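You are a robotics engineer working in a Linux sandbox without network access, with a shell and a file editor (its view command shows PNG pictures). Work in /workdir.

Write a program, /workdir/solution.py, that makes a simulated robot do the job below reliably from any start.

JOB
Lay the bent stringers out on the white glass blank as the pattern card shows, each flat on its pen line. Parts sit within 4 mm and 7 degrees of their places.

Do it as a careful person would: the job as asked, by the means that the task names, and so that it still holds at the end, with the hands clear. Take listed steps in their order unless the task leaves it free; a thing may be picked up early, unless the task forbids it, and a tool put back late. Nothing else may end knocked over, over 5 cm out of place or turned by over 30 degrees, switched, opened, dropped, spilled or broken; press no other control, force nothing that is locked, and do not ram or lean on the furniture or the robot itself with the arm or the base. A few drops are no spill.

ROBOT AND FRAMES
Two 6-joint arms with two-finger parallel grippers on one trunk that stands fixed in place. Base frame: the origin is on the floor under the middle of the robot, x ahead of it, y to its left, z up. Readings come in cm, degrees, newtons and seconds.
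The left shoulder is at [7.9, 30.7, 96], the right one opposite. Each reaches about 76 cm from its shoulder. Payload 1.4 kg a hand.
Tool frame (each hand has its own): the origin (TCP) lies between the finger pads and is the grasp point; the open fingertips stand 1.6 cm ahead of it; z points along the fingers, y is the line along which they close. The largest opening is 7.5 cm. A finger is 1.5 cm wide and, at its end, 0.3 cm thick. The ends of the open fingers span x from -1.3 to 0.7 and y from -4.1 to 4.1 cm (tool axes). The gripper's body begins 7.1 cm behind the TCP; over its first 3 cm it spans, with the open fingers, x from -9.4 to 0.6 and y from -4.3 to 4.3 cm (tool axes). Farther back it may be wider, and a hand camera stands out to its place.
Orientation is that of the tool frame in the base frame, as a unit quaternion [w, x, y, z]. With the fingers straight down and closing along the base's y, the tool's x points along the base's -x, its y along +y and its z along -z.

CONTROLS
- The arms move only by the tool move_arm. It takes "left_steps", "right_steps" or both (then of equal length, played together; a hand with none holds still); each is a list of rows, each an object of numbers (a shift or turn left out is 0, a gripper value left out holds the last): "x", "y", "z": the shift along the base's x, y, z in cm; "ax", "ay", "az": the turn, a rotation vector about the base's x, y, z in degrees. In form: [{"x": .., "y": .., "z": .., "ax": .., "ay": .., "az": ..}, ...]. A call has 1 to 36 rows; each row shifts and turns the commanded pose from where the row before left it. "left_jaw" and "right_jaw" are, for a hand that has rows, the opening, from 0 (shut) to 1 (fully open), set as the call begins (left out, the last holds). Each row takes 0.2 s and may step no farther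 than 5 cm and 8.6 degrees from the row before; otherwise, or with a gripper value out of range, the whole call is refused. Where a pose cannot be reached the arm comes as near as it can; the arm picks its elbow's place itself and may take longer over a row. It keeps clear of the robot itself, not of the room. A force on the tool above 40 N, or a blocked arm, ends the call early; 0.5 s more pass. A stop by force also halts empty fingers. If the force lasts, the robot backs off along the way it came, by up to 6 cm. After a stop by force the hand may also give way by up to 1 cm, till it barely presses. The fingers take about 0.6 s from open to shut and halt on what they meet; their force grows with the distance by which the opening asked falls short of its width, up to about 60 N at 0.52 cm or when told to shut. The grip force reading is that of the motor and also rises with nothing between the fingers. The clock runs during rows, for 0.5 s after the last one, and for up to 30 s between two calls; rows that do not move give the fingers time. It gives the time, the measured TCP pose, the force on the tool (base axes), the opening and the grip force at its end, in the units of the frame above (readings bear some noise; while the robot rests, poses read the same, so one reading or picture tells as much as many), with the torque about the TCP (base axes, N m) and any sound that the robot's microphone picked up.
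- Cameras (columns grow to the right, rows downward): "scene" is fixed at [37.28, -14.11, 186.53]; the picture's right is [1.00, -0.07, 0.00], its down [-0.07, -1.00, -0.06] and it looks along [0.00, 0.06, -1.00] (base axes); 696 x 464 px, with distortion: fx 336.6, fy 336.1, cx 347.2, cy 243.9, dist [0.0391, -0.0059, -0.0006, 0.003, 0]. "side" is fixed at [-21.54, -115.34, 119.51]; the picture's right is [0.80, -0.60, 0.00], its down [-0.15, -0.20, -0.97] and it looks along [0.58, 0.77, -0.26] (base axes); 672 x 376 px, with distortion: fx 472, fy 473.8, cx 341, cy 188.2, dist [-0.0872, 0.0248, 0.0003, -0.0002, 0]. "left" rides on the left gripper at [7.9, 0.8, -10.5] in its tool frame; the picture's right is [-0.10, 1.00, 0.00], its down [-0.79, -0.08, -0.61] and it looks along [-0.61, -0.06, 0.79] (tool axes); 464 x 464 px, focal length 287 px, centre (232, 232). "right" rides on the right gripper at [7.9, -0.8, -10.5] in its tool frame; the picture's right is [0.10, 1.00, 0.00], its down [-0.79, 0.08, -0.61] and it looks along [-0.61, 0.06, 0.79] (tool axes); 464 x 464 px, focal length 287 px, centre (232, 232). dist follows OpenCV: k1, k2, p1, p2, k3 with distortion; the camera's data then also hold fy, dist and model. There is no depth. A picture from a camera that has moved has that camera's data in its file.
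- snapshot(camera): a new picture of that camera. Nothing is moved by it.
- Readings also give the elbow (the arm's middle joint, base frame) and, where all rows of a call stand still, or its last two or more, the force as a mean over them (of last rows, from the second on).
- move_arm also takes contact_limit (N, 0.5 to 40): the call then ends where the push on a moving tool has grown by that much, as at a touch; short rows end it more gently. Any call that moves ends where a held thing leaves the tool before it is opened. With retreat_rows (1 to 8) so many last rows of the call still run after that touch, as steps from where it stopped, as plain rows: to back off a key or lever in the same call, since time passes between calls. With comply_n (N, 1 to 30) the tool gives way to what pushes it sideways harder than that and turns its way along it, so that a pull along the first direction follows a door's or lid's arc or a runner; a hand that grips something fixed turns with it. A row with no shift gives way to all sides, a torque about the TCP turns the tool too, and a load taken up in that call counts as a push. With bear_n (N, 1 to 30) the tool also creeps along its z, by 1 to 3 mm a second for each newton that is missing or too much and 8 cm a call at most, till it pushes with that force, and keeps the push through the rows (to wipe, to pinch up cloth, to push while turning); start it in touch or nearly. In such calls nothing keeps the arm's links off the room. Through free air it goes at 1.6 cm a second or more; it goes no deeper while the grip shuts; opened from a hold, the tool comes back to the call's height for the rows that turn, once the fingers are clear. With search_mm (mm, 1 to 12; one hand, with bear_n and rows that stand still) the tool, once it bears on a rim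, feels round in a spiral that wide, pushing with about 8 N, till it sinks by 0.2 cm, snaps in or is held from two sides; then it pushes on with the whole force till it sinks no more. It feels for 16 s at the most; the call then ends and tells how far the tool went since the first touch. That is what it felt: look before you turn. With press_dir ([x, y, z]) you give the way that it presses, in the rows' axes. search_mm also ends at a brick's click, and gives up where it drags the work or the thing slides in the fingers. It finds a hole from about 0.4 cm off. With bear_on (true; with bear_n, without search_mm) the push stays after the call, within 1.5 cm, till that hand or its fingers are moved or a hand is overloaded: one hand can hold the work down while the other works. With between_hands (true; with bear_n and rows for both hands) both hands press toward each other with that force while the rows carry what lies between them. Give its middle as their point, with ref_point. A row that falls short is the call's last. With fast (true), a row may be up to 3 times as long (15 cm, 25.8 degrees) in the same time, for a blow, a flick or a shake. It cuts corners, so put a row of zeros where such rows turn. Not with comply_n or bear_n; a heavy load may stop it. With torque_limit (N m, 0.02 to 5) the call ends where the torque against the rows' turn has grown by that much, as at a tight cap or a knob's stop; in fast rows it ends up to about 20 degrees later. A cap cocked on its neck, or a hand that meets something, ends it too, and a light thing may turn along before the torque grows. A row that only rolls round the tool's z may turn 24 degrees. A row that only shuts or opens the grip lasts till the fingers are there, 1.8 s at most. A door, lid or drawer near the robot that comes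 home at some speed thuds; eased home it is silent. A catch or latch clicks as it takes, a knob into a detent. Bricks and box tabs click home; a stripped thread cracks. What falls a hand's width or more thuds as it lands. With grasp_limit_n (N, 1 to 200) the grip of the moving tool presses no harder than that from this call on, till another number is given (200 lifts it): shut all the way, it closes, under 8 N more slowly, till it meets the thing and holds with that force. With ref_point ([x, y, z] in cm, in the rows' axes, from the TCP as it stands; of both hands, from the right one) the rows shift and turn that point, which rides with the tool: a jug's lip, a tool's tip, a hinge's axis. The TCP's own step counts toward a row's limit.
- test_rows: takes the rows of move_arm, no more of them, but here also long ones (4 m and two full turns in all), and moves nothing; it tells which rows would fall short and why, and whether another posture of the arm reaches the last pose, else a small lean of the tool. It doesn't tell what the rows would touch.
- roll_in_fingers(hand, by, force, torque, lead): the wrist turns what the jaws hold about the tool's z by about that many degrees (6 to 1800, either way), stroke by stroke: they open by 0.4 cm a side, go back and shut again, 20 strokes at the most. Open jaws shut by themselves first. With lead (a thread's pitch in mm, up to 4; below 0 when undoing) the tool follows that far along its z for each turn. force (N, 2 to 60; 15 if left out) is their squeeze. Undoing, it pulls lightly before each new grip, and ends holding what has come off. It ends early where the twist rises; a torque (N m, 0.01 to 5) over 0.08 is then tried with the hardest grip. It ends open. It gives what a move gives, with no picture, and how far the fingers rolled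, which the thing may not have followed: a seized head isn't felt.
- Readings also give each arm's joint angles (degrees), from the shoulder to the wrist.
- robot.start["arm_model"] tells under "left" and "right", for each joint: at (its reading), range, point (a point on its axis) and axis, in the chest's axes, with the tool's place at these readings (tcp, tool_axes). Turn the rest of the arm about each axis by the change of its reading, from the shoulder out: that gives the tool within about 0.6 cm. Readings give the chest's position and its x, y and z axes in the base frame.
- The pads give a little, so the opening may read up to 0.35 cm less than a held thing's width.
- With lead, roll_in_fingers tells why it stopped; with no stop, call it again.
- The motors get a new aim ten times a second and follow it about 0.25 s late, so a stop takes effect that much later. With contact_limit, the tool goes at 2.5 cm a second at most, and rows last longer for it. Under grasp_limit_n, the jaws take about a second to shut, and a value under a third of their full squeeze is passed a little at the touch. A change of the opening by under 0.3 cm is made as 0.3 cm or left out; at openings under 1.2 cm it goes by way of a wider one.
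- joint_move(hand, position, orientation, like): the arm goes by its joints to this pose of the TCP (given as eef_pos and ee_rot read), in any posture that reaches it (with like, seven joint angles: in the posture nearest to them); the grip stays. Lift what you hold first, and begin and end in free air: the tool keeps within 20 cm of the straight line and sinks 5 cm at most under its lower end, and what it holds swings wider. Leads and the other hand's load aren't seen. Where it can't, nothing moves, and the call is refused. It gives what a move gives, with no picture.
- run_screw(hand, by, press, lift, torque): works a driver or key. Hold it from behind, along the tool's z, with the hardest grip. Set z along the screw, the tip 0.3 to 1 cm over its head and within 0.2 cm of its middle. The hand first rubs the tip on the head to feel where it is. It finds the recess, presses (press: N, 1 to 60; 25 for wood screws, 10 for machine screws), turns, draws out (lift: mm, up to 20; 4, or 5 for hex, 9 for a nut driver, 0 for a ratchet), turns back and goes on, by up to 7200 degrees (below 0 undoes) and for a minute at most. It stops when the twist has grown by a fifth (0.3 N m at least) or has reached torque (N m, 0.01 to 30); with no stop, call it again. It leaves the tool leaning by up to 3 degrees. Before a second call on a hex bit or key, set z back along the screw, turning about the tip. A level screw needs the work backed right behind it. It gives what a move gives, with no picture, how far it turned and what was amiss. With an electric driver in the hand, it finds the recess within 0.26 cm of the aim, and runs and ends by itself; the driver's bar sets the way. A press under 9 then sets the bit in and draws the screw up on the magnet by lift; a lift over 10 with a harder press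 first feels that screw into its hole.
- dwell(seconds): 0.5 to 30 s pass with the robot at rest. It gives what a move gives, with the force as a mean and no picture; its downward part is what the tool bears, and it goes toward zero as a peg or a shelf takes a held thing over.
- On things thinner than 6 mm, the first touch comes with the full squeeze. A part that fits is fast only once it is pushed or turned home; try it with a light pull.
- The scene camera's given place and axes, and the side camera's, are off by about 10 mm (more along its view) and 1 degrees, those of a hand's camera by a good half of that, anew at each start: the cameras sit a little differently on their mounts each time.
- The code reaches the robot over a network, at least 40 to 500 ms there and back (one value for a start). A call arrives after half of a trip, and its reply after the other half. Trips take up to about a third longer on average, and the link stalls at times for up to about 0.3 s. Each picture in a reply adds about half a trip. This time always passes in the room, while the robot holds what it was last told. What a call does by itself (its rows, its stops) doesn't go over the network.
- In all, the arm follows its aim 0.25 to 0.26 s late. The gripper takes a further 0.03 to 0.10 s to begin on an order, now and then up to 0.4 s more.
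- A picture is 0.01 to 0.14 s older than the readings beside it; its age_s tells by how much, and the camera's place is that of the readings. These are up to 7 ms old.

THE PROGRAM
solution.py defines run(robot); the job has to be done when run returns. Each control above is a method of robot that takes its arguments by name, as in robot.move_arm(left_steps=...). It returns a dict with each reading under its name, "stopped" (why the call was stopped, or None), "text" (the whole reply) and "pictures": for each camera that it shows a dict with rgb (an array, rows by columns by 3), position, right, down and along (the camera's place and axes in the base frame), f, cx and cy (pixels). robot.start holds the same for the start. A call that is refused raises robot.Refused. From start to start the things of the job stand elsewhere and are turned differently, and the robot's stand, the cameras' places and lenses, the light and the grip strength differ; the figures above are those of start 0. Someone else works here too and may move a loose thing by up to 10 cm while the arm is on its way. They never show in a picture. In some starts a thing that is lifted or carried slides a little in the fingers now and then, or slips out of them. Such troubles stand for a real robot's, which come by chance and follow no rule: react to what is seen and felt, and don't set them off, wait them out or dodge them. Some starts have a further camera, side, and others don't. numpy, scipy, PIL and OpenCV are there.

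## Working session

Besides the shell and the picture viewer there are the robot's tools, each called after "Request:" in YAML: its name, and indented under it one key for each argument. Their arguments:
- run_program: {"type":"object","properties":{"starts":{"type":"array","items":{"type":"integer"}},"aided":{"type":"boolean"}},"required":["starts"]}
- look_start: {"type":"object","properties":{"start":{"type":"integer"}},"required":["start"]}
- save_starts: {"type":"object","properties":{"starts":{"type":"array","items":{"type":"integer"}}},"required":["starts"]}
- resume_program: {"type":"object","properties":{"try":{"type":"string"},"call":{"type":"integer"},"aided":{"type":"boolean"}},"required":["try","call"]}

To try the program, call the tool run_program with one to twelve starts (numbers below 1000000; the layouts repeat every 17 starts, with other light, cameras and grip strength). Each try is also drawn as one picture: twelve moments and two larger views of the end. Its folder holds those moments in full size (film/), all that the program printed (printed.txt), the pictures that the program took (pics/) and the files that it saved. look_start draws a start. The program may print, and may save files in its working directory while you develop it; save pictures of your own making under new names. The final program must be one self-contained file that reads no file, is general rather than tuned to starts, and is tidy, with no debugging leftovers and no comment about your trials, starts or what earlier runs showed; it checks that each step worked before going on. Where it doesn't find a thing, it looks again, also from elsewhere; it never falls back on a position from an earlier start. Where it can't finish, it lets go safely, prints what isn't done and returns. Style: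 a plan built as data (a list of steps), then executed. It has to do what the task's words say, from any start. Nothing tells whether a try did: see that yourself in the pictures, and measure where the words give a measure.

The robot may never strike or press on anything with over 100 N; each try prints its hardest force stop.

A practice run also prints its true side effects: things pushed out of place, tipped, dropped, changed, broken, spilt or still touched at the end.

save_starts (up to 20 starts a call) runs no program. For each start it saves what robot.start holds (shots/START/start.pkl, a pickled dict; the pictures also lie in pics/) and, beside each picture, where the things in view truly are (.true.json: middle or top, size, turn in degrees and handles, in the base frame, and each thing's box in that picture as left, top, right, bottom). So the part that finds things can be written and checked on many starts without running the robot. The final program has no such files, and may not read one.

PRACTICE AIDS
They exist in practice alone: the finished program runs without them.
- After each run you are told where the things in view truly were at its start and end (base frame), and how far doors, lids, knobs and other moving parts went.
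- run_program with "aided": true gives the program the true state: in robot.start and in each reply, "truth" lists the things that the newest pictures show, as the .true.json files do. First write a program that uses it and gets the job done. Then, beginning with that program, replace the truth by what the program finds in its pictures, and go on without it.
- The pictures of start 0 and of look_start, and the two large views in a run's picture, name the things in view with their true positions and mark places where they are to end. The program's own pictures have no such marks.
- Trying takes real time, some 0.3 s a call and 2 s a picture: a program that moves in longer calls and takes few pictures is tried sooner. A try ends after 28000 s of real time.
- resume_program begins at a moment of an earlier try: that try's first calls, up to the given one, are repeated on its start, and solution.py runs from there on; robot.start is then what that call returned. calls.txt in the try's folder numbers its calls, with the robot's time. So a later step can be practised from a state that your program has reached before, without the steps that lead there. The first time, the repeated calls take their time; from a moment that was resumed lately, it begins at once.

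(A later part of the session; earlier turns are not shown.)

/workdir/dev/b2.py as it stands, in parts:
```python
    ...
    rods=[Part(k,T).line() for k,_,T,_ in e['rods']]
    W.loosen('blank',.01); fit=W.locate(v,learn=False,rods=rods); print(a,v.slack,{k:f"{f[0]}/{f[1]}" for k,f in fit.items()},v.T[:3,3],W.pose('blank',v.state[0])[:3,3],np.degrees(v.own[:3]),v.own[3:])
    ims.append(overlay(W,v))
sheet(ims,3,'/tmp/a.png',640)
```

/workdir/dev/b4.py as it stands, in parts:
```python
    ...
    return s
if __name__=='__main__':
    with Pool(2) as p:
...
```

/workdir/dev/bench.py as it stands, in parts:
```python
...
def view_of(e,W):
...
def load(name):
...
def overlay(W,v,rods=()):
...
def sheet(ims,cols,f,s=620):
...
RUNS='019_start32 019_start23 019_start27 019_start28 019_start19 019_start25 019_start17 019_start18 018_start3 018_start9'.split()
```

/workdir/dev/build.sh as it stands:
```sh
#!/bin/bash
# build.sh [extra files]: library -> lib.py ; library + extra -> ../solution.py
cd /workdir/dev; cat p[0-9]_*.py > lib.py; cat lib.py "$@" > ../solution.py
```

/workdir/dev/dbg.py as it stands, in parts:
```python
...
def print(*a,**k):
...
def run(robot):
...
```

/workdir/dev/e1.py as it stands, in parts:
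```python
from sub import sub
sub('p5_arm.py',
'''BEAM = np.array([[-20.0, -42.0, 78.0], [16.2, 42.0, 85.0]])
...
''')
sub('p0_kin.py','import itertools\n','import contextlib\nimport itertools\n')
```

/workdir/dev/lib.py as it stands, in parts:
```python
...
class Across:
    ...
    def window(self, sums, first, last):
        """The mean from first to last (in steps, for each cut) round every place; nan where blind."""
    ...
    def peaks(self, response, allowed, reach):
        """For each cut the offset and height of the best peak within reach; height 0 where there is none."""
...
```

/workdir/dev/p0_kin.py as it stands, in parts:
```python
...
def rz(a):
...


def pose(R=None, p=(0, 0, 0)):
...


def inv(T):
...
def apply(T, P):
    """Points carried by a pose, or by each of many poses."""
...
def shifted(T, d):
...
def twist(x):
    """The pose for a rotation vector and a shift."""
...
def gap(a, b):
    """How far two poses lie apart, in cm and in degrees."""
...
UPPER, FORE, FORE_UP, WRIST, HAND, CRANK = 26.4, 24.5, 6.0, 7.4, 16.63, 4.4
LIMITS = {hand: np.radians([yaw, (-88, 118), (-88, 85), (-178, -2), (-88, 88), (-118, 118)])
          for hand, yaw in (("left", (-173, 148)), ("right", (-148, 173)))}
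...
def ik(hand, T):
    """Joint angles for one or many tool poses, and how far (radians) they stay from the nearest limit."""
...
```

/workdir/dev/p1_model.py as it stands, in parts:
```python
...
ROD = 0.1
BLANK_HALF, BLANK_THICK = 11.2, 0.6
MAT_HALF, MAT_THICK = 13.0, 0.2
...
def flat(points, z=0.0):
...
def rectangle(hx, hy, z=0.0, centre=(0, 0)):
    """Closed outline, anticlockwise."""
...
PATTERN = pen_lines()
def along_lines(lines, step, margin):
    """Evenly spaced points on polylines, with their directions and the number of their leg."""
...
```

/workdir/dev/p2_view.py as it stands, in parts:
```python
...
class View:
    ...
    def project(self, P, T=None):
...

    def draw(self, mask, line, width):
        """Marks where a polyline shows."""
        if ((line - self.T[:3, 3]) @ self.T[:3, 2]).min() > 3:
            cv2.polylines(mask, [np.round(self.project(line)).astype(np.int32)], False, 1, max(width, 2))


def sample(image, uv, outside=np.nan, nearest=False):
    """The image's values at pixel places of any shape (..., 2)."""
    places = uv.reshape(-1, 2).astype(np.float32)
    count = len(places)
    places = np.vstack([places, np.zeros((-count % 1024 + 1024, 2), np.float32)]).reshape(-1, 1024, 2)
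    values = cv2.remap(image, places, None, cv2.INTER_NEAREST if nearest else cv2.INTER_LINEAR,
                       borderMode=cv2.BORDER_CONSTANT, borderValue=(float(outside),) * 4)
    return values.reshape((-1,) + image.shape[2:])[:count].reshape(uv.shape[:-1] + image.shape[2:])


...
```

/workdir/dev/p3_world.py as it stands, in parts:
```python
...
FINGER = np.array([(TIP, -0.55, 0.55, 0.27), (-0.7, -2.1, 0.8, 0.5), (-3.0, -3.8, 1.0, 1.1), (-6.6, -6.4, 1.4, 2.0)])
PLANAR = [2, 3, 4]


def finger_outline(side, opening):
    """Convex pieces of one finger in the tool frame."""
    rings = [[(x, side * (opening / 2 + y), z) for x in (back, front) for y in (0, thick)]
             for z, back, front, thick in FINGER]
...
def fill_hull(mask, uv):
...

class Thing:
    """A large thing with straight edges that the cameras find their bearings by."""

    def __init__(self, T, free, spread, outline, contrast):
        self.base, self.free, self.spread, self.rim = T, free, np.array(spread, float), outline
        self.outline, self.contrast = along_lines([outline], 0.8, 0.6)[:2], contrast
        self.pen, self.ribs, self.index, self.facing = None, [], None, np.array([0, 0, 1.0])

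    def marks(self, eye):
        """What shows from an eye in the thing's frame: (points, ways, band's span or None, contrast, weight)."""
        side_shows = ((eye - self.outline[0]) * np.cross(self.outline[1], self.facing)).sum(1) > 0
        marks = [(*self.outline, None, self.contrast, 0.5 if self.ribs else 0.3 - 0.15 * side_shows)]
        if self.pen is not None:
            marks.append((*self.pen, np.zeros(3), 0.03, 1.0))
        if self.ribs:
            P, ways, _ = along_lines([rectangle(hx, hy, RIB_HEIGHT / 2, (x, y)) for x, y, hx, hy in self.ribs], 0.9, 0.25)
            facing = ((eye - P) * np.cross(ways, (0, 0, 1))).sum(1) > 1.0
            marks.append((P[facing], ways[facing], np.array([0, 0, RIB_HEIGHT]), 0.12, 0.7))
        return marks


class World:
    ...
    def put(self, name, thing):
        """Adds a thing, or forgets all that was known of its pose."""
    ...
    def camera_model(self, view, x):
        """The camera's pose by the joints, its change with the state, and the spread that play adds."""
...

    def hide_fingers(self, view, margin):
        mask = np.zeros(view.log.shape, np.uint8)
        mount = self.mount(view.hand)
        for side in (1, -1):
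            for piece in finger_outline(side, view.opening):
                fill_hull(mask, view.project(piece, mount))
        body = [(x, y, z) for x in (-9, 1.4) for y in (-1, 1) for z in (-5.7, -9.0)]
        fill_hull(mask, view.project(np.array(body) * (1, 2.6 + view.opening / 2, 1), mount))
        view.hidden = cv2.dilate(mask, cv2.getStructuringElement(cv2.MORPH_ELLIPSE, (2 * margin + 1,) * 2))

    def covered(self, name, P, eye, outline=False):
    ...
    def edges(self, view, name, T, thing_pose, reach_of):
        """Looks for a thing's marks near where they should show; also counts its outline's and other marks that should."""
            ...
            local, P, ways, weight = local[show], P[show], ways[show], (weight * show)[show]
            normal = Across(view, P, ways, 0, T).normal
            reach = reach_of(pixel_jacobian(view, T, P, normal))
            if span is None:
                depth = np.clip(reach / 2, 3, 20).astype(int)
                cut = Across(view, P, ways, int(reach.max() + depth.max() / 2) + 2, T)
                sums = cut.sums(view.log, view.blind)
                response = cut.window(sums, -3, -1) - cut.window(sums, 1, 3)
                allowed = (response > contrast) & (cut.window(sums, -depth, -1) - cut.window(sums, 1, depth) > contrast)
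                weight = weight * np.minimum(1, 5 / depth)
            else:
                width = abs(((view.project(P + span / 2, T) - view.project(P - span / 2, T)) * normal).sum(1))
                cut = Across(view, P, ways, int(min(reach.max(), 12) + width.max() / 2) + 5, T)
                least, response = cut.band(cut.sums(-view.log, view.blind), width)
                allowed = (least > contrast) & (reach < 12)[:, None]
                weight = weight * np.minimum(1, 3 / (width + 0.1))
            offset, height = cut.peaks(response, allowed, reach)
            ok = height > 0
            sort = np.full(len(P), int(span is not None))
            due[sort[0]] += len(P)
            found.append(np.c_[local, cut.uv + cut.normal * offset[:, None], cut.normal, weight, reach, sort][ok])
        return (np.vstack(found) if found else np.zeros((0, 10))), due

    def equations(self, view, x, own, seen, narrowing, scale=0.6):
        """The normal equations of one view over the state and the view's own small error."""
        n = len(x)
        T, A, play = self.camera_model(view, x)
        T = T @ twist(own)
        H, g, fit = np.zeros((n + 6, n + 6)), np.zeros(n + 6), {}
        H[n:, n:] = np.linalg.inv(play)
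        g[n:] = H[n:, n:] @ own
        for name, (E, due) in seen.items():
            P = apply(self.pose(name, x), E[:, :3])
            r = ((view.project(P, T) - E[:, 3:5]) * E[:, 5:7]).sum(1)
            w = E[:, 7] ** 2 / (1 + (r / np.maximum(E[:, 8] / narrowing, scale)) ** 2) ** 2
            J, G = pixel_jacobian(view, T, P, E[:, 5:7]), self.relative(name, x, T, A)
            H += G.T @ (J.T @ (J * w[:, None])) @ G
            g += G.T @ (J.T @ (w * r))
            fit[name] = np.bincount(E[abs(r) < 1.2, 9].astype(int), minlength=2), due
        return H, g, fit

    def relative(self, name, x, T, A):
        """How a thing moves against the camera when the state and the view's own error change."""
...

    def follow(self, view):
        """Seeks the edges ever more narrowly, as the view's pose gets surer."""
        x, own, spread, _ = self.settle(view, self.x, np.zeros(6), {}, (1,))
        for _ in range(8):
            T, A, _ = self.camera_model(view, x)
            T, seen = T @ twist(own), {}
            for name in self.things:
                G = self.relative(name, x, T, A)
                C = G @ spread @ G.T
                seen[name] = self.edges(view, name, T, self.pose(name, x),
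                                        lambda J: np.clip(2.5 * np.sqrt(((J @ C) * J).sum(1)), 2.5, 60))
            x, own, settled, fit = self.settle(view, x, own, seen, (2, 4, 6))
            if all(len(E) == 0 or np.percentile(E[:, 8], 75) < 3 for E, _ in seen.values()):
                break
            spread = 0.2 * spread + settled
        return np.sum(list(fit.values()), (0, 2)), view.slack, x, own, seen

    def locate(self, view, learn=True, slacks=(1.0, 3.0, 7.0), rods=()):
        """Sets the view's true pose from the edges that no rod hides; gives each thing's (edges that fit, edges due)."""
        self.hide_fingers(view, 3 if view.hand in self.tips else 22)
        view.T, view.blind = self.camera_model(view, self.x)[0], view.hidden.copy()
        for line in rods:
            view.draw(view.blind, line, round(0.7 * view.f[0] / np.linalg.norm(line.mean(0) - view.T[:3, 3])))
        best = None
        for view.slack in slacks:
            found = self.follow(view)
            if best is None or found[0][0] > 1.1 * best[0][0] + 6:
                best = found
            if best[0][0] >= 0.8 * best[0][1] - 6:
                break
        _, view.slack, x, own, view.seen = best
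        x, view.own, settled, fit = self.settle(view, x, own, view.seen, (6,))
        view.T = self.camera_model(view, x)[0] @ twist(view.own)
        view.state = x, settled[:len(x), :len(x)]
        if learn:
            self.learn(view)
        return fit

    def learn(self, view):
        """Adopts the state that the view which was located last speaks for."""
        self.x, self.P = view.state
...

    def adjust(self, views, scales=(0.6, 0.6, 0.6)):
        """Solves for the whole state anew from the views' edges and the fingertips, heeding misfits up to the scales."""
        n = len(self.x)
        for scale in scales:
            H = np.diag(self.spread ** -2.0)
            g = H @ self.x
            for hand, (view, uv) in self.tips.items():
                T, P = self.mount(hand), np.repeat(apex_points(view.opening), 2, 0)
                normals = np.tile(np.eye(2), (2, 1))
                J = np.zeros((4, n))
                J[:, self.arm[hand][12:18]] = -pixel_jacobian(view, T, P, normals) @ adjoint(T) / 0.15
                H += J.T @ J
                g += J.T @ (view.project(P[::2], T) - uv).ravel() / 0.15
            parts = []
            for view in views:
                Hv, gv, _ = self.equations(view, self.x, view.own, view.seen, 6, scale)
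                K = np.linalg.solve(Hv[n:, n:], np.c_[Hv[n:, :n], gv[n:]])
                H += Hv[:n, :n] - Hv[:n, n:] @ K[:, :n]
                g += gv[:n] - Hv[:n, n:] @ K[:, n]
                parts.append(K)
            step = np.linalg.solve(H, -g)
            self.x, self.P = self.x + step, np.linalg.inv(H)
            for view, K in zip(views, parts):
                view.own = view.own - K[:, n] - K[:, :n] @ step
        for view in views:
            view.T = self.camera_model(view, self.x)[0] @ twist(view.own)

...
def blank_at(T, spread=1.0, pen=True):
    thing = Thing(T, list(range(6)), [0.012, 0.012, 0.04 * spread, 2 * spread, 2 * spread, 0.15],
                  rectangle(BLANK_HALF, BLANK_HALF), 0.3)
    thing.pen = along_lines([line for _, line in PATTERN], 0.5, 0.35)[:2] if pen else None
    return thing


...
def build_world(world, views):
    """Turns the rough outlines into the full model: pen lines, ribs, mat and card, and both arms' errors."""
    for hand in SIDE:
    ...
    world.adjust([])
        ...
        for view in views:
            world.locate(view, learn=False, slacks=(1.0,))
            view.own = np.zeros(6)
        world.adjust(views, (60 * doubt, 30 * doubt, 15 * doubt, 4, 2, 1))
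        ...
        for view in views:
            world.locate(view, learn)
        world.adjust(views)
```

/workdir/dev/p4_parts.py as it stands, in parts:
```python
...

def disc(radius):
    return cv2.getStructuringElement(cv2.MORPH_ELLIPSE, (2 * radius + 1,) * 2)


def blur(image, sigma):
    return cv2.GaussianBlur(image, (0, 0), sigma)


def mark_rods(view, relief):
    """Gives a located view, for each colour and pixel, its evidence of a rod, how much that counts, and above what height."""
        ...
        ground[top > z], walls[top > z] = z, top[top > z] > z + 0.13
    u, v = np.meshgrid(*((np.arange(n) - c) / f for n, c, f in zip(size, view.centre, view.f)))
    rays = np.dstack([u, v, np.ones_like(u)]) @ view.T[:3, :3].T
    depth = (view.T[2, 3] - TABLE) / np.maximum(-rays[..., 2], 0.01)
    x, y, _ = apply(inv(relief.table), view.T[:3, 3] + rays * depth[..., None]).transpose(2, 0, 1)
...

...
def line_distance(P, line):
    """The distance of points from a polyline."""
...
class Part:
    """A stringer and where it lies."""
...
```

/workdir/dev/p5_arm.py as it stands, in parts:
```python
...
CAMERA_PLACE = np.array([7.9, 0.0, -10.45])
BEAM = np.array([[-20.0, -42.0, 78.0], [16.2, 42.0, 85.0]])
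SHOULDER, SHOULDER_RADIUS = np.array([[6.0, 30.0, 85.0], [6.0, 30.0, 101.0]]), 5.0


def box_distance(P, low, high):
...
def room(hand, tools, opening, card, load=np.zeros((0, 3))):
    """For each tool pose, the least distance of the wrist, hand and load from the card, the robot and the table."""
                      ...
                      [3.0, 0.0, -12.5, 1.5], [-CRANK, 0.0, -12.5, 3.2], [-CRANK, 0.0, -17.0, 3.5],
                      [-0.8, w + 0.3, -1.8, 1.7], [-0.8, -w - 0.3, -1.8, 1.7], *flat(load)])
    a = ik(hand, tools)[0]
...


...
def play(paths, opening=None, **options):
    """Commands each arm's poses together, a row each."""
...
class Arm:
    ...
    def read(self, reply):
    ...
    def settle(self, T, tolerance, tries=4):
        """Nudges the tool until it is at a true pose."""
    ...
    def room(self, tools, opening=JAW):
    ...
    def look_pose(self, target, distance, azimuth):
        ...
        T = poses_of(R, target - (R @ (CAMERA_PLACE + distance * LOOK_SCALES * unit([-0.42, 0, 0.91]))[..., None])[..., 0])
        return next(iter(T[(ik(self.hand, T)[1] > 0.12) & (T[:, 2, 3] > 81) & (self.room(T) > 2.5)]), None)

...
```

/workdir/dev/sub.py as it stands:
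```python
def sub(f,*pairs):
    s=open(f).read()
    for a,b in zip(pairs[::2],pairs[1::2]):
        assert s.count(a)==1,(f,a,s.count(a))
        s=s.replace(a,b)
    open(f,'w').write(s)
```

```bash
cd /workdir/dev; cat > e2.py <<'E'
from sub import sub
s=open('p3_world.py').read()
a=s.index('    def follow(self, view):'); b=s.index('    def adjust(self, views')
s=s[:a]+'''    def follow(self, view):
        """Seeks the edges ever more narrowly, as the view's pose gets surer."""
        x, own, spread, _ = self.settle(view, self.x, np.zeros(6), {}, (1,))
        for _ in range(8):
            T, A, _ = self.camera_model(view, x)
            T, seen = T @ twist(own), {}
            for name in self.things:
                G = self.relative(name, x, T, A)
                C = G @ spread @ G.T
                seen[name] = self.edges(view, name, T, self.pose(name, x),
                                        lambda J: np.clip(2.5 * np.sqrt(((J @ C) * J).sum(1)), 2.5, 60))
            x, own, settled, _ = self.settle(view, x, own, seen, (2, 4, 6))
            if all(len(E) == 0 or np.percentile(E[:, 8], 75) < 3 for E, _ in seen.values()):
                break
            spread = 0.2 * spread + settled
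        x, own, settled, fit = self.settle(view, x, own, seen, (6,))
        return Fix(*np.sum(list(fit.values()), (0, 2)), fit, x, settled[:-6, :-6], own, seen, view.slack)

    def locate(self, view, trials, rods=()):
        """Sets the view's true pose from the edges that no rod hides, allowing for more mishaps till they fit."""
        self.hide_robot(view, 3 if view.hand in self.tips else 22)
        view.blind = view.hidden.copy()
        for line in rods:
            view.draw(view.blind, line, round(0.7 * view.f[0] / np.linalg.norm(line.mean(0) - view.T[:3, 3])))
        before, doubted, best = self.P, MOVABLE, None
        for doubt, view.slack in trials:
            if doubt and not doubted:
                continue
            self.P = before.copy()
            for name in MOVABLE:
                self.loosen(name, doubt if name in doubted else 0.01)
            fix = self.follow(view)
            if best is None or fix.count > 1.1 * best.count + 6:
                best = fix
            doubted = [name for name in MOVABLE if astray(*best.fit[name], 0.65)]
            if not doubted and best.count >= 0.8 * best.due - 6:
                break
        self.P, view.own, view.seen, view.slack = before, best.own, best.seen, best.slack
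        view.T = self.camera_model(view, best.x)[0] @ twist(best.own)
        return best

    def learn(self, fix):
        self.x, self.P = fix.x, fix.P

    def loosen(self, name, doubt):
        """Allows for a thing's having shifted by about so many cm."""
        thing = self.things[name]
        self.P[thing.index, thing.index] += (doubt * np.array([0.02, 0.02, 0.07, 1, 1, 0.2])[thing.free]) ** 2

'''+s[b:]
open('p3_world.py','w').write(s)
sub('p3_world.py',
'''PLANAR = [2, 3, 4]
''','''PLANAR = [2, 3, 4]
MOVABLE = ("blank", "left", "right")
# What is allowed for in turn to make a view fit: a shift (cm) of the things that don't, and a factor on the joints' play.
TRIALS = [(0, 1), (0, 3), (0.4, 1), (1.5, 1), (0, 7)]
Fix = namedtuple("Fix", "count due fit x P own seen slack")
''',
'''class Thing:''','''def behind_beam(view):
    """The pixels of a hand camera that show the robot's beam."""
    rays = view.rays()
    ends = (BEAM + [[-0.4], [0.4]] - view.T[:3, 3])[:, None, None] / np.where(abs(rays) < 1e-9, 1e-9, rays)
    return ends.max(0).min(-1) > np.maximum(ends.min(0).max(-1), 0)


def astray(fit, due, share):
    """Whether less than a share of a thing's outline, and of its other marks, shows where it should."""
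    return due[0] >= 12 and fit[0] < share * due[0] and fit[1] < 0.5 * due[1] + 10


class Thing:''',
'''        marks = [(*self.outline, None, self.contrast, 0.5 if self.ribs else 0.3 - 0.15 * side_shows)]
        if self.pen is not None:
            marks.append((*self.pen, np.zeros(3), 0.03, 1.0))
''','''        marks = [(*self.outline, None, self.contrast, 0.5 if self.ribs else 0.3 - 0.15 * side_shows)]
        if self.pen is not None:
            P, ways = self.pen
            far = np.linalg.norm(eye - P, axis=1)
            plain = (eye[2] > 0.4 * far) & (far < 42)
            marks = [(*(a[~side_shows] for a in self.outline), None, self.contrast, 0.35),
                     (P[plain], ways[plain], np.zeros(3), 0.03, 1.0)]
''',
'''    def hide_fingers(self, view, margin):
        mask = np.zeros(view.log.shape, np.uint8)
        mount = self.mount(view.hand)
''','''    def hide_robot(self, view, margin):
        """Gives a view the pose that the joints tell of, and masks what it shows of the hand and the beam."""
        view.T, mount = self.camera_model(view, self.x)[0], self.mount(view.hand)
        mask = behind_beam(view).astype(np.uint8)
''',
'''        body = [(x, y, z) for x in (-9, 1.4) for y in (-1, 1) for z in (-5.7, -9.0)]
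        fill_hull(mask, view.project(np.array(body) * (1, 2.6 + view.opening / 2, 1), mount))
        view.hidden = cv2.dilate(mask, cv2.getStructuringElement(cv2.MORPH_ELLIPSE, (2 * margin + 1,) * 2))
''','''        for front, half, low in ((1.4, 2.6 + view.opening / 2, -5.7), (0.8, 4.5, -7.0)):
            fill_hull(mask, view.project(list(itertools.product((-9, front), (-half, half), (low, -9))), mount))
        view.hidden = cv2.dilate(mask, disc(margin))
''',
'''            fit[name] = np.bincount(E[abs(r) < 1.2, 9].astype(int), minlength=2), due
''','''            near = abs(r) < np.maximum(1.2, 0.1 * view.f[0] / np.linalg.norm(P - T[:3, 3], axis=1))
            fit[name] = np.bincount(E[near, 9].astype(int), minlength=2), due
''',
'''                  rectangle(BLANK_HALF, BLANK_HALF), 0.3)
    thing.pen = along_lines([line for _, line in PATTERN], 0.5, 0.35)[:2] if pen else None
''','''                  rectangle(BLANK_TOP, BLANK_TOP), 0.3)
    thing.pen = PEN if pen else None
''',
'''            world.locate(view, learn=False, slacks=(1.0,))
''','''            world.locate(view, TRIALS[:1])
''',
'''            world.locate(view, learn)
        world.adjust(views)''','''            fix = world.locate(view, [trial for trial in TRIALS if not trial[0]])
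            if learn:
                world.learn(fix)
        world.adjust(views)''')
sub('p0_kin.py','BLANK_HALF, BLANK_THICK = 11.2, 0.6','BLANK_HALF, BLANK_TOP, BLANK_THICK = 11.2, 11.15, 0.6') if 'BLANK_HALF, BLANK_THICK = 11.2, 0.6' in open('p0_kin.py').read() else sub('p1_model.py','BLANK_HALF, BLANK_THICK = 11.2, 0.6','BLANK_HALF, BLANK_TOP, BLANK_THICK = 11.2, 11.15, 0.6')
open('p1_model.py','a').write('''

PEN = along_lines([line for _, line in PATTERN], 0.5, 0.35)[:2]
''')
sub('p5_arm.py','''BEAM = np.array([[-20.0, -42.0, 78.0], [16.2, 42.0, 85.0]])
SHOULDER, SHOULDER_RADIUS = np.array([[6.0, 30.0, 85.0], [6.0, 30.0, 101.0]]), 5.0
''','',
'''[-0.8, w + 0.3, -1.8, 1.7], [-0.8, -w - 0.3, -1.8, 1.7], *flat(load)])''',
'''[-0.8, w + 0.3, -1.8, 1.7], [-0.8, -w - 0.3, -1.8, 1.7], [5.3, 0, -6.5, 0], [2.7, 0, -2.5, 0],
                      *flat(load)])''',
'''        return next(iter(T[(ik(self.hand, T)[1] > 0.12) & (T[:, 2, 3] > 81) & (self.room(T) > 2.5)]), None)''',
'''        sight = np.linspace(target, apply(T, [CAMERA_PLACE])[:, 0], 12)
        free = (self.room(T) > 2.5) & (box_distance(sight, *BEAM).min(0) > 1.5)
        return next(iter(T[free & (ik(self.hand, T)[1] > 0.12) & (T[:, 2, 3] > 81)]), None)''')
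sub('p0_kin.py','''LIMITS = {''','''BEAM = np.array([[-20.0, -42.0, 78.0], [16.2, 42.0, 85.0]])
SHOULDER, SHOULDER_RADIUS = np.array([[6.0, 30.0, 85.0], [6.0, 30.0, 101.0]]), 5.0
LIMITS = {''')
sub('p2_view.py','''    def draw(self, mask, line, width):''','''    def rays(self):
        """The way that each pixel of a hand camera looks."""
        u, v = np.meshgrid(*((np.arange(n) - c) / f for n, c, f in zip(self.log.shape[::-1], self.centre, self.f)))
        return np.dstack([u, v, np.ones_like(u)]) @ self.T[:3, :3].T

    def draw(self, mask, line, width):''',
'''def sample(image, uv,''','''def disc(radius):
    return cv2.getStructuringElement(cv2.MORPH_ELLIPSE, (2 * radius + 1,) * 2)


def blur(image, sigma):
    return cv2.GaussianBlur(image, (0, 0), sigma)


def sample(image, uv,''')
sub('p4_parts.py','''def disc(radius):
    return cv2.getStructuringElement(cv2.MORPH_ELLIPSE, (2 * radius + 1,) * 2)


def blur(image, sigma):
    return cv2.GaussianBlur(image, (0, 0), sigma)


''','','''    u, v = np.meshgrid(*((np.arange(n) - c) / f for n, c, f in zip(size, view.centre, view.f)))
    rays = np.dstack([u, v, np.ones_like(u)]) @ view.T[:3, :3].T
''','''    rays = view.rays()
''')
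E
python e2.py && ./build.sh dbg.py && python -c "import lib"; cat > b5.py <<'E'
"""Runs the new locate in sequence over the recorded views."""
from bench import *
def job(r):
    cv2.setNumThreads(1)
    W,ev=load(r); base=W.things['blank'].base.copy(); out=[]; t=time.time(); log=[]
    th=W.things['blank']; new=blank_at(base); th.rim,th.outline=new.rim,new.outline
    for i,e in enumerate(ev):
        if abs(e['before']['blank']-base).max()>1e-6:
            base=e['before']['blank'].copy(); W.put('blank',blank_at(base,.2)); W.loosen('blank',1.0)
        v=view_of(e,W); B=W.pose('blank')
        rods=[Part(k,B@L if abs(L[:2,3]).max()<11 else T).line() for k,L,T,_ in e['rods']]
        P=apply(B,PEN[0]); bare=np.min([line_distance(P,l) for l in rods]+[np.ones(len(P))],0)>.45
        W.things['blank'].pen=[a[bare] for a in PEN]
        before={n:W.pose(n) for n in MOVABLE}; state=(W.x.copy(),W.P.copy(),base)
        fix=W.locate(v,TRIALS,rods); bad=[n for n in MOVABLE if astray(*fix.fit[n],.5 if n=='blank' else .35)]
        if 'blank' not in bad: W.learn(fix)
        mv={n:gap(before[n],W.pose(n))[0] for n in MOVABLE}
        log.append((state,rods,fix.slack,fix.count,fix.due,W.pose('blank'),gap(v.T,e['T'])))
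        if bad or max(mv.values())>.25: out.append(f"  {i} n{e['n']} {'ok ' if e['ok'] else 'OLD'} sl{fix.slack} "+' '.join(f"{'!' if n in bad else ''}{n} {fix.fit[n][0]}/{fix.fit[n][1]} mv {mv[n]:.1f}" for n in MOVABLE if n in bad or mv[n]>.25))
    pickle.dump(log,open(f'/tmp/rp/{r}.new','wb'))
    sl=np.array([l[2] for l in log]); z=np.array([l[5][2,3] for l in log])
    return f"{r} {len(ev)} views {(time.time()-t)/len(ev):.2f}s slack3 {(sl==3).sum()} 7 {(sl==7).sum()} fit {sum(l[3] for l in log)/sum(l[4] for l in log):.2f} z {np.percentile(z,[5,50,95])}\n"+'\n'.join(out[:14])+(f' ... {len(out)}' if len(out)>14 else '')
if __name__=='__main__':
    with Pool(2) as p:
        for s in p.imap(job,[r for r in RUNS if len(sys.argv)<2 or r.split('start')[1] in sys.argv[1:]]): print(s,flush=True)
E
export OMP_NUM_THREADS=1 OPENBLAS_NUM_THREADS=1; time python b5.py
```

```text
019_start32 168 views 0.11s slack3 8 7 1 fit 0.93 z [74.9  74.91 74.92]
  12 n172 ok  sl1 blank [ 65 200]/[ 67 202] mv 0.3
  33 n203 ok  sl1 blank [ 65 199]/[ 67 201] mv 0.3
  59 n246 ok  sl1 !right [ 4 20]/[17 31] mv 0.0
  74 n337 ok  sl1 blank [ 62 110]/[ 66 112] mv 0.3
019_start23 180 views 0.15s slack3 13 7 1 fit 0.87 z [74.87 74.89 74.89]
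  38 n179 ok  sl1 !right [5 2]/[17  6] mv 0.0
  39 n183 ok  sl1 !right [5 4]/[18  6] mv 0.0
  145 n552 ok  sl3 !left [4 0]/[12  2] mv 0.0
  146 n554 ok  sl1 !left [4 0]/[12  1] mv 0.0
  170 n636 ok  sl1 !left [4 1]/[13  2] mv 0.0
019_start27 243 views 0.17s slack3 8 7 4 fit 0.85 z [74.88 75.04 76.41]
  77 n415 ok  sl1 blank [40 55]/[43 65] mv 1.4
  79 n425 ok  sl1 blank [40 62]/[43 74] mv 0.6
  81 n446 ok  sl1 blank [58 73]/[61 75] mv 0.6
  102 n510 ok  sl1 blank [42 43]/[43 49] mv 0.6
  103 n511 ok  sl1 right [12  9]/[14 10] mv 0.5
  104 n521 ok  sl1 blank [40 41]/[42 49] mv 0.7 right [45 73]/[ 48 105] mv 0.3
  105 n522 ok  sl1 !right [0 0]/[16 12] mv 0.0
  107 n532 ok  sl1 blank [38 39]/[40 47] mv 0.7 right [8 4]/[13 11] mv 0.6
  109 n552 ok  sl1 blank [46 49]/[48 49] mv 0.5 right [32 54]/[34 77] mv 0.4
  137 n627 ok  sl1 blank [23 42]/[25 43] mv 0.4
  174 n723 ok  sl1 blank [65  0]/[69  0] mv 0.3
  213 n794 ok  sl1 !blank [20 13]/[43 15] mv 0.0
019_start28 111 views 0.17s slack3 6 7 1 fit 0.84 z [74.88 74.89 74.89]
  73 n437 ok  sl1 !right [4 2]/[13  3] mv 0.0
  74 n442 ok  sl1 !right [4 1]/[14  4] mv 0.0
019_start19 253 views 0.17s slack3 12 7 4 fit 0.85 z [74.91 75.01 76.46]
  6 n99 ok  sl1 right [20 11]/[22 18] mv 0.7
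  19 n161 ok  sl1 right [42 88]/[ 71 104] mv 0.5
  58 n341 ok  sl3 !left [5 0]/[17  0] mv 0.0
  59 n346 ok  sl1 !left [0 0]/[15  0] mv 0.0
  61 n353 ok  sl1 right [50 33]/[50 68] mv 0.5
  131 n618 ok  sl1 blank [37 25]/[38 30] mv 0.5
  157 n644 ok  sl1 !blank [5 9]/[16  9] mv 0.0
  187 n708 OLD sl1 !blank [7 0]/[16  0] mv 0.0
  208 n757 ok  sl1 blank [67  0]/[68  0] mv 0.3
  209 n757 ok  sl1 right [30 25]/[30 30] mv 0.4
019_start25 233 views 0.12s slack3 2 7 1 fit 0.87 z [75.13 75.16 75.19]
  2 n72 ok  sl1 !blank [7 1]/[15  2] mv 0.0
019_start17 373 views 0.16s slack3 15 7 7 fit 0.84 z [74.85 74.87 75.91]
  8 n121 ok  sl1 !right [3 1]/[19  8] mv 0.0
  9 n126 ok  sl1 !right [3 0]/[17  7] mv 0.0
  10 n128 ok  sl1 !right [3 0]/[17  7] mv 0.0
  11 n133 ok  sl1 !right [7 2]/[25 12] mv 0.0
  54 n340 ok  sl1 right [46 36]/[46 60] mv 0.3
  184 n647 ok  sl1 !blank [8 0]/[21  0] mv 0.0
  228 n765 ok  sl1 blank [ 42 164]/[ 45 171] mv 0.3
  292 n974 ok  sl1 !right [1 5]/[13 10] mv 0.0
  306 n1043 ok  sl1 blank [39  0]/[41  8] mv 0.4 right [12 20]/[13 30] mv 0.3
  307 n1070 ok  sl1 right [33 12]/[33 16] mv 0.4
019_start18 207 views 0.14s slack3 19 7 4 fit 0.87 z [74.97 74.99 75.01]
  12 n134 ok  sl1 left [31 20]/[53 40] mv 0.5
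  99 n506 ok  sl1 right [37 37]/[41 50] mv 0.3
  108 n518 ok  sl1 blank [36 30]/[39 32] mv 1.1
  110 n527 ok  sl1 blank [37 31]/[40 32] mv 0.5
018_start3 102 views 0.20s slack3 3 7 3 fit 0.85 z [74.81 74.86 74.86]
  15 n132 ok  sl1 !right [5 1]/[17  4] mv 0.0
  22 n167 ok  sl1 left [46 16]/[47 27] mv 0.4
  78 n416 ok  sl1 !blank [0 0]/[13  0] mv 0.0
  95 n474 ok  sl1 !blank [21  0]/[48  0] mv 0.0
018_start9 279 views 0.15s slack3 32 7 7 fit 0.87 z [74.95 75.09 76.48]
  32 n228 ok  sl1 left [21  0]/[21  5] mv 0.3
  122 n534 ok  sl1 blank [23 48]/[33 49] mv 0.5
  125 n534 ok  sl1 blank [27 43]/[32 44] mv 0.4
  155 n601 ok  sl1 blank [25  6]/[35  7] mv 0.3
  158 n601 ok  sl3 !blank [13 16]/[32 16] mv 0.0
  159 n601 ok  sl1 blank [29 16]/[34 16] mv 0.4
  167 n601 ok  sl1 blank [27  6]/[34  6] mv 0.4
  171 n601 ok  sl1 blank [32 16]/[36 16] mv 0.3
  245 n890 ok  sl1 blank [68  0]/[71  0] mv 0.3
  246 n890 ok  sl1 !left [0 0]/[16  1] mv 0.0
real	3m0.710s
user	5m12.106s
sys	0m9.126s
```

```bash
cd /workdir/dev; cat > b6.py <<'E'
from bench import *
ims=[]
for a in sys.argv[1:]:
    r,i=a.split(':'); run=[x for x in RUNS if x.endswith('start'+r)][0]; W,ev=load(run); e=ev[int(i)]
    (W.x,W.P,base),rods,*_=pickle.load(open(f'/tmp/rp/{run}.new','rb'))[int(i)]
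    th=W.things['blank']; new=blank_at(base); th.rim,th.outline,th.base=new.rim,new.outline,base
    P=apply(W.pose('blank'),PEN[0]); bare=np.min([line_distance(P,l) for l in rods]+[np.ones(len(P))],0)>.45; th.pen=[a[bare] for a in PEN]
    v=view_of(e,W); fix=W.locate(v,TRIALS,rods); v.state=(fix.x,)
    print(a,v.slack,{k:f"{f[0]}/{f[1]}" for k,f in fix.fit.items()},v.T[:3,3])
    ims.append(overlay(W,v,)); cv2.putText(ims[-1],a,(10,40),0,1.3,(0,255,255),3)
sheet(ims,3,'/tmp/a.png',600)
E
python b6.py 32:59 23:38 19:59 17:9 3:78 3:95
```

```text
32:59 1 {'left': '[0 0]/[0 0]', 'blank': '[0 0]/[0 0]', 'right': '[ 4 20]/[17 31]', 'mat': '[0 0]/[0 0]', 'card': '[0 0]/[0 0]'} [ 46.93 -44.75  91.19]
23:38 1 {'left': '[0 0]/[0 0]', 'blank': '[ 38 174]/[ 42 198]', 'right': '[5 2]/[17  6]', 'mat': '[32  0]/[34  0]', 'card': '[14  0]/[37  0]'} [35.92 -3.37 85.15]
19:59 1 {'left': '[0 0]/[15  0]', 'blank': '[43 34]/[52 38]', 'right': '[0 0]/[0 0]', 'mat': '[21  0]/[37  0]', 'card': '[34  0]/[39  0]'} [53.49 18.41 83.09]
17:9 1 {'left': '[16  0]/[20  0]', 'blank': '[ 46 103]/[ 47 116]', 'right': '[3 0]/[17  7]', 'mat': '[34  0]/[44  0]', 'card': '[26  0]/[34  0]'} [31.04 -3.23 84.55]
3:78 1 {'left': '[43 39]/[46 43]', 'blank': '[0 0]/[13  0]', 'right': '[0 0]/[0 0]', 'mat': '[13  0]/[25  0]', 'card': '[4 0]/[6 0]'} [33.38 18.23 92.55]
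3:95 1 {'left': '[3 0]/[5 0]', 'blank': '[21  0]/[48  0]', 'right': '[19  5]/[19  6]', 'mat': '[31  0]/[33  0]', 'card': '[1 0]/[1 0]'} [ 35.27 -15.74  92.35]
```

View /tmp/a.png

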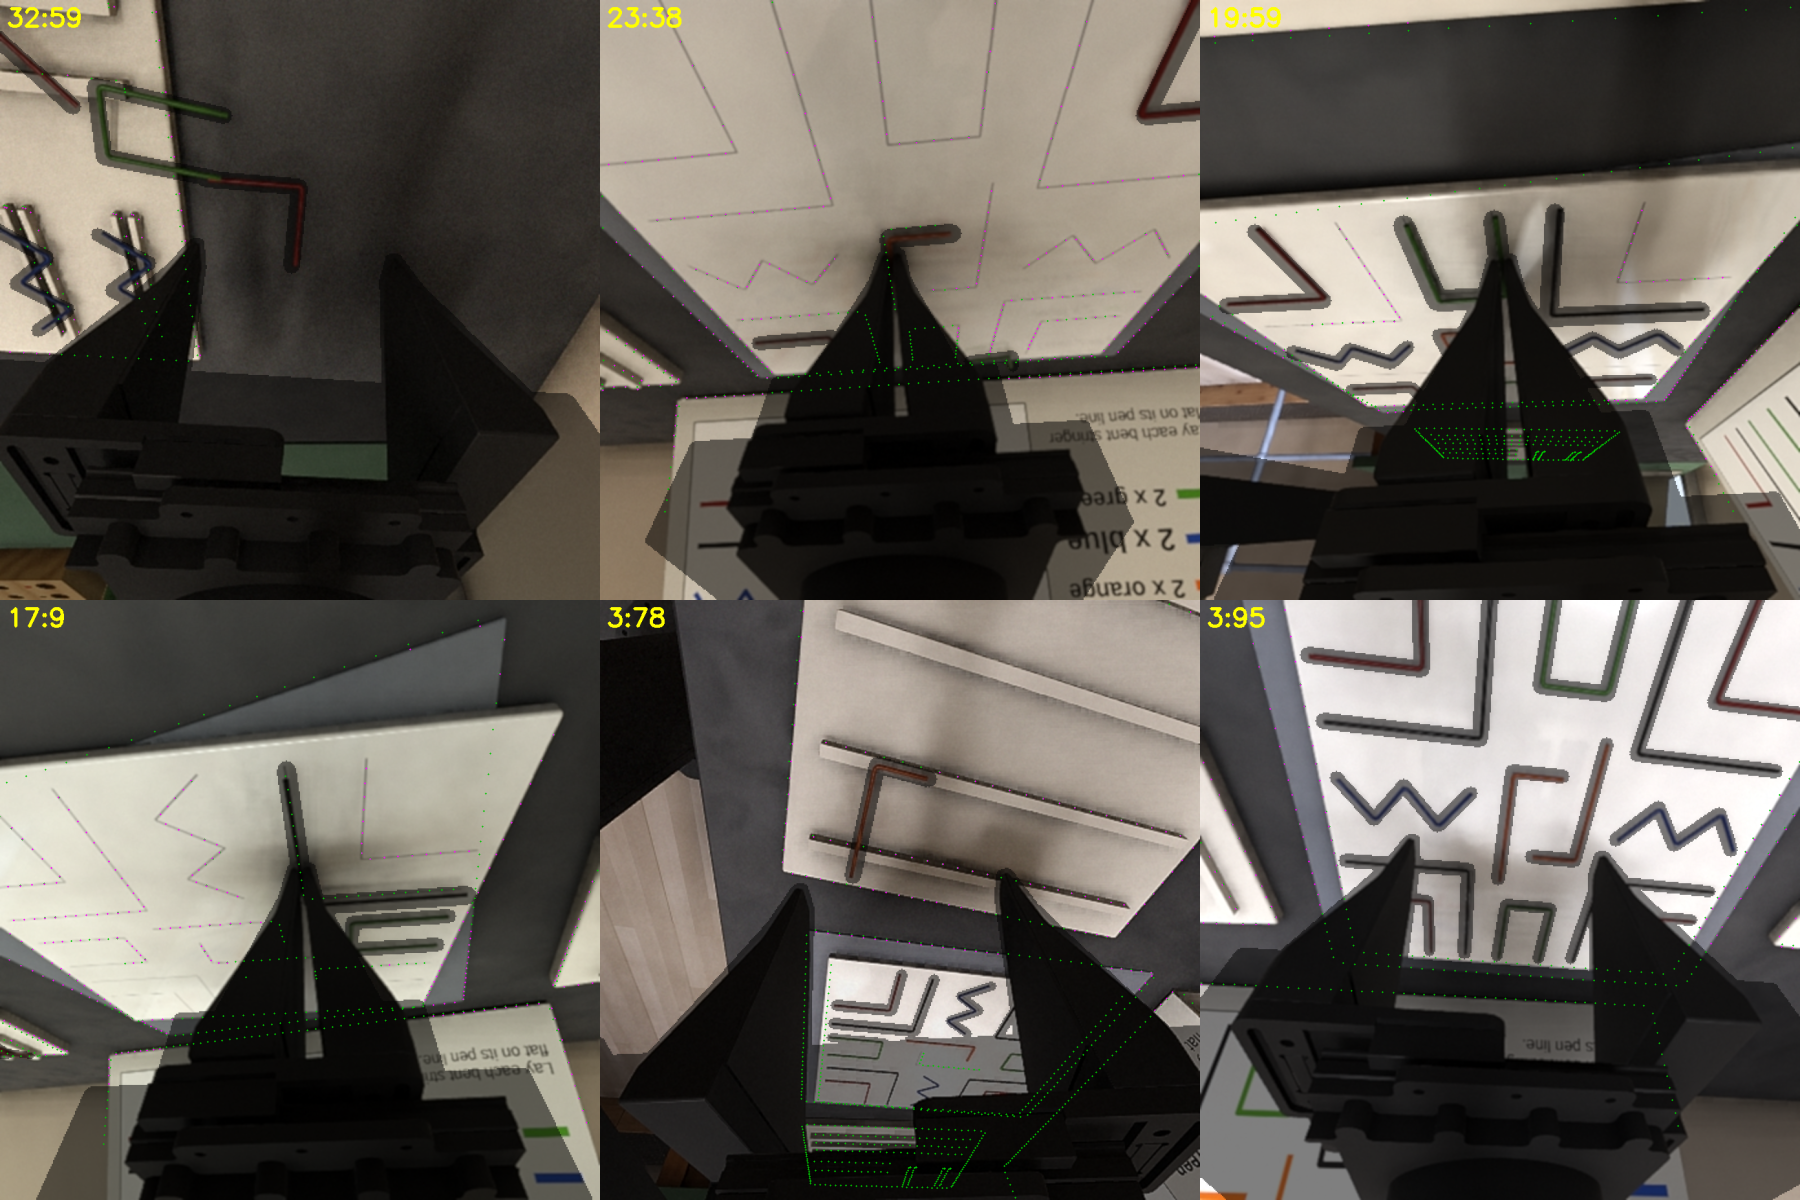

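```bash
cd /workdir/dev; cat > e3.py <<'E'
from sub import sub
sub('p3_world.py',
'''                allowed = (response > contrast) & (cut.window(sums, -depth, -1) - cut.window(sums, 1, depth) > contrast)
''','''                least = np.minimum(response, cut.window(sums, -depth, -1) - cut.window(sums, 1, depth))
''',
'''                allowed = (least > contrast) & (reach < 12)[:, None]
''','''                least[reach > 12] = 0
''',
'''            offset, height = cut.peaks(response, allowed, reach)
''','''            offset, height = cut.peaks(response, least > contrast, reach)
''',
'''            due[sort[0]] += len(P)
''','''            due[sort[0]] += (ok | np.isfinite(least[:, abs(cut.offsets) < 1]).all(1)).sum()
''')
E
python e3.py && ./build.sh dbg.py; export OMP_NUM_THREADS=1 OPENBLAS_NUM_THREADS=1; cat > b7.py <<'E'
"""Fit shares for things in place and for things whose model is displaced."""
from bench import *
def job(run):
    cv2.setNumThreads(1); W,ev=load(run); L=pickle.load(open(f'/tmp/rp/{run}.new','rb')); rg=np.random.default_rng(1); out=[]
    for i in range(len(ev)):
        (x,P0,base),rods,*_=L[i]; W.x,W.P=x.copy(),P0.copy()
        th=W.things['blank']; new=blank_at(base); th.rim,th.outline,th.base=new.rim,new.outline,base
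        P=apply(W.pose('blank'),PEN[0]); bare=np.min([line_distance(P,l) for l in rods]+[np.ones(len(P))],0)>.45; th.pen=[a[bare] for a in PEN]
        v=view_of(ev[i],W); fix=W.locate(v,TRIALS,rods)
        for n in MOVABLE: out.append((run[-2:],i,n,0,*fix.fit[n][0],*fix.fit[n][1],0))
        if i%4==0:
            n=max(MOVABLE,key=lambda n:fix.fit[n][1].sum()); true=W.pose(n,fix.x); T0=v.T
            d=rg.uniform(1,10); a=rg.uniform(0,6.3); b=W.things[n].base; D=shifted(b@pose(rz(rg.uniform(-.2,.2)*rg.integers(2))),(d*np.cos(a),d*np.sin(a),0)); W.things[n].base=D
            r2=[apply(D@inv(b),l) if abs(apply(inv(b),l)[:,:2]).max()<11.5 else l for l in rods]
            fix=W.locate(v,TRIALS,r2); out.append((run[-2:],i,n,d,*fix.fit[n][0],*fix.fit[n][1],gap(inv(v.T)@W.pose(n,fix.x),inv(T0)@true)[0])); W.things[n].base=b
    return out
if __name__=='__main__':
    with Pool(2) as p: R=sum(p.map(job,RUNS,1),[])
    pickle.dump(R,open('/tmp/b7.pkl','wb'))
E
time python b7.py; cat > b8.py <<'E'
import pickle,numpy as np
np.set_printoptions(precision=2,suppress=True,linewidth=200)
R=pickle.load(open('/tmp/b7.pkl','rb')); A=np.array([r[3:] for r in R],float); bl=np.array([r[2]=='blank' for r in R])
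d,f0,f1,d0,d1,err=A.T; sh=(f0+f1)/(d0+d1+1e-9)
for nm,m in (('blank',bl),('slab',~bl)):
    for lo,hi in ((15,30),(30,50),(50,100),(100,999)):
        k=m&(d0+d1>=lo)&(d0+d1<hi); a=k&(d==0); b=k&(d>0)&(err>.4)
        print(nm,lo,hi,'ok',a.sum(),np.percentile(sh[a],[0,.5,2,10,50]) if a.any() else '','| moved',b.sum(),np.percentile(sh[b],[50,75,90,97,100]) if b.any() else '','followed',(k&(d>0)&(err<=.4)).sum())
for r,s,q in zip(R,sh,d0+d1):
    if r[3]==0 and s<.52 and q>=30: print(r[:3],np.array(r[4:8]))
E
python b8.py
```

```text
blank 15 30 ok 135 [0.32 0.35 0.43 0.71 0.96] | moved 13 [0.06 0.25 0.82 0.97 1.  ] followed 1
blank 30 50 ok 346 [0.   0.56 0.72 0.86 1.  ] | moved 41 [0.14 0.56 0.72 0.82 0.89] followed 11
blank 50 100 ok 692 [0.37 0.64 0.74 0.9  0.99] | moved 97 [0.15 0.37 0.53 0.76 1.  ] followed 36
blank 100 999 ok 566 [0.65 0.72 0.78 0.9  0.98] | moved 71 [0.12 0.21 0.3  0.44 0.54] followed 42
slab 15 30 ok 397 [0.   0.   0.29 0.58 0.95] | moved 17 [0.   0.3  0.74 0.88 0.89] followed 0
slab 30 50 ok 463 [0.29 0.52 0.66 0.77 0.97] | moved 16 [0.44 0.5  0.66 0.81 0.84] followed 6
slab 50 100 ok 665 [0.29 0.39 0.52 0.72 0.94] | moved 52 [0.34 0.56 0.69 0.8  0.87] followed 34
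slab 100 999 ok 336 [0.38 0.4  0.5  0.7  0.88] | moved 68 [0.34 0.43 0.54 0.71 0.77] followed 18
('23', 17, 'blank') [13 14 13 59]
('23', 36, 'blank') [14 15 14 58]
('27', 16, 'left') [38  0 52 30]
('27', 107, 'left') [11  4 24  6]
('28', 58, 'left') [16 16 31 51]
('28', 59, 'left') [17 19 32 52]
('19', 18, 'right') [21 33 43 91]
('19', 155, 'blank') [ 7  6  7 24]
('25', 49, 'left') [14  5 15 26]
('17', 28, 'left') [21 26 55 59]
('17', 45, 'right') [27 24 50 54]
('17', 46, 'right') [35 10 53 44]
('17', 47, 'right') [26  7 42 33]
('17', 195, 'right') [16 15 21 65]
('17', 201, 'right') [18 16 21 65]
('17', 207, 'right') [16  9 21 65]
('17', 251, 'right') [34 15 45 60]
('17', 252, 'right') [30 15 42 51]
('17', 279, 'left') [27  5 37 48]
('17', 288, 'right') [15 22 32 45]
('17', 305, 'right') [17 35 41 62]
('t3', 58, 'blank') [ 0  0  2 38]
('t3', 68, 'left') [14 11 18 35]
('t3', 70, 'left') [20  4 25 31]
('t9', 13, 'left') [48  0 56 71]
('t9', 22, 'left') [59  0 78 75]
('t9', 27, 'left') [13  1 18 31]
('t9', 31, 'right') [34 17 41 63]
real	5m21.874s
user	9m15.584s
sys	0m11.139s
```

```bash
cd /workdir/dev; cat >> b8.py <<'E'
print('outline only')
sh=f0/(d0+1e-9)
for nm,m in (('blank',bl),('slab',~bl)):
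    for lo,hi in ((8,15),(15,25),(25,40),(40,999)):
        k=m&(d0>=lo)&(d0<hi); a=k&(d==0); b=k&(d>0)&(err>.4)
        print(nm,lo,hi,'ok',a.sum(),np.percentile(sh[a],[0,.5,2,10,50]) if a.any() else '','| moved',b.sum(),np.percentile(sh[b],[50,75,90,97,100]) if b.any() else '')
print('moved blank with high share'); sh=(f0+f1)/(d0+d1+1e-9)
for r,s,q in zip(R,sh,d0+d1):
    if r[3]>0 and r[2]=='blank' and r[8]>.4 and s>.45 and q>=30: print(r[:2],np.array(r[3:]))
E
python b8.py | sed -n '/outline only/,$p'; python b6.py 23:17 3:58 19:155 9:13 28:58 17:207
```

```text
outline only
blank 8 15 ok 96 [0.   0.17 0.36 0.79 1.  ] | moved 13 [0.   0.   0.25 0.75 1.  ]
blank 15 25 ok 171 [0.14 0.27 0.35 0.87 1.  ] | moved 33 [0.06 0.93 1.   1.   1.  ]
blank 25 40 ok 737 [0.21 0.55 0.66 0.88 1.  ] | moved 91 [0.1  0.57 0.78 0.94 1.  ]
blank 40 999 ok 709 [0.66 0.73 0.8  0.94 1.  ] | moved 85 [0.28 0.6  0.75 0.89 1.  ]
slab 8 15 ok 384 [0.   0.   0.17 0.59 1.  ] | moved 8 [0.   0.02 0.33 0.75 0.93]
slab 15 25 ok 591 [0.   0.15 0.35 0.7  1.  ] | moved 24 [0.26 0.8  0.97 1.   1.  ]
slab 25 40 ok 592 [0.37 0.47 0.58 0.8  1.  ] | moved 55 [0.43 0.56 0.85 0.95 0.97]
slab 40 999 ok 478 [0.38 0.46 0.54 0.76 0.98] | moved 66 [0.41 0.61 0.76 0.95 0.98]
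moved blank with high share
('32', 164) [ 5.55 33.    0.   44.    0.    5.41]
('23', 120) [ 4.08 25.   15.   29.   34.    1.54]
('23', 148) [ 3.82 34.    0.   47.    0.    1.83]
('23', 152) [ 7.97 26.    0.   39.    0.    7.72]
('23', 168) [ 7.92 29.    0.   40.    0.    7.69]
('27', 136) [ 5.1  37.   28.   37.   34.    0.91]
('28', 32) [ 2.45 28.   25.   36.   78.    2.55]
('19', 108) [ 4.79 43.   30.   43.   30.    0.41]
('19', 112) [ 4.42 33.    5.   41.   42.    4.8 ]
('19', 120) [ 4.08 32.   10.   41.   38.    3.5 ]
('19', 132) [ 4.39 23.   17.   23.   22.    0.51]
('19', 160) [ 1.69 17.    6.   19.   14.    1.67]
('19', 236) [ 3.59 22.    0.   39.    0.    3.32]
('19', 240) [ 1.68 47.    0.   62.    0.    1.55]
('19', 248) [ 2.68 26.    0.   31.    0.    3.42]
('17', 84) [ 6.31 35.   17.   48.   49.    4.61]
('17', 100) [ 4.38 34.    8.   50.   41.    2.54]
('17', 108) [ 4.79 35.   24.   54.   56.    2.38]
('17', 248) [ 2.68 35.    0.   40.   25.    1.14]
('17', 276) [ 1.84 26.   11.   37.   37.    1.2 ]
('17', 332) [ 1.21 28.   21.   41.   23.    0.63]
('17', 340) [ 1.59 22.    0.   22.   13.    1.55]
('17', 368) [ 9.85 22.    0.   47.    0.    9.64]
('18', 40) [ 9.26 17.    5.   17.   19.    9.23]
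('18', 108) [ 4.79 37.    1.   41.   11.    3.69]
('18', 148) [ 3.82 23.    1.   34.    9.    3.57]
('18', 164) [ 5.55 24.    0.   36.   14.    5.34]
('18', 180) [ 3.09 54.    1.   59.   16.    3.62]
('t3', 84) [ 6.31 25.    0.   41.    1.    6.25]
('t9', 48) [ 6.34 29.   12.   39.   40.    7.2 ]
('t9', 160) [ 1.69 28.    4.   44.   16.    1.68]
('t9', 260) [ 1.41 42.    0.   55.    0.    0.59]
23:17 1 {'left': '[38 52]/[46 54]', 'blank': '[13 14]/[13 59]', 'right': '[0 0]/[0 0]', 'mat': '[36  0]/[36  0]', 'card': '[23  0]/[23  0]'} [48.49 33.18 89.97]
3:58 7 {'left': '[53 63]/[53 67]', 'blank': '[0 0]/[ 2 38]', 'right': '[0 0]/[0 0]', 'mat': '[11  0]/[22  0]', 'card': '[1 0]/[1 0]'} [23.86 12.2  91.87]
19:155 1 {'left': '[0 0]/[0 0]', 'blank': '[7 6]/[ 7 24]', 'right': '[9 5]/[ 9 12]', 'mat': '[55  0]/[56  0]', 'card': '[31  0]/[33  0]'} [30.74 -0.89 94.02]
9:13 3 {'left': '[48  0]/[56 71]', 'blank': '[0 0]/[0 0]', 'right': '[0 0]/[0 0]', 'mat': '[0 0]/[0 0]', 'card': '[0 0]/[0 0]'} [32.98  1.12 91.4 ]
28:58 1 {'left': '[16 16]/[31 51]', 'blank': '[24 55]/[24 55]', 'right': '[0 0]/[0 0]', 'mat': '[15  0]/[15  0]', 'card': '[0 0]/[16  0]'} [ 44.67 -14.26  82.97]
17:207 1 {'left': '[7 3]/[7 3]', 'blank': '[42 16]/[42 16]', 'right': '[16  9]/[21 65]', 'mat': '[30  0]/[39  0]', 'card': '[24  0]/[24  0]'} [ 36.1  -35.92  98.61]
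```

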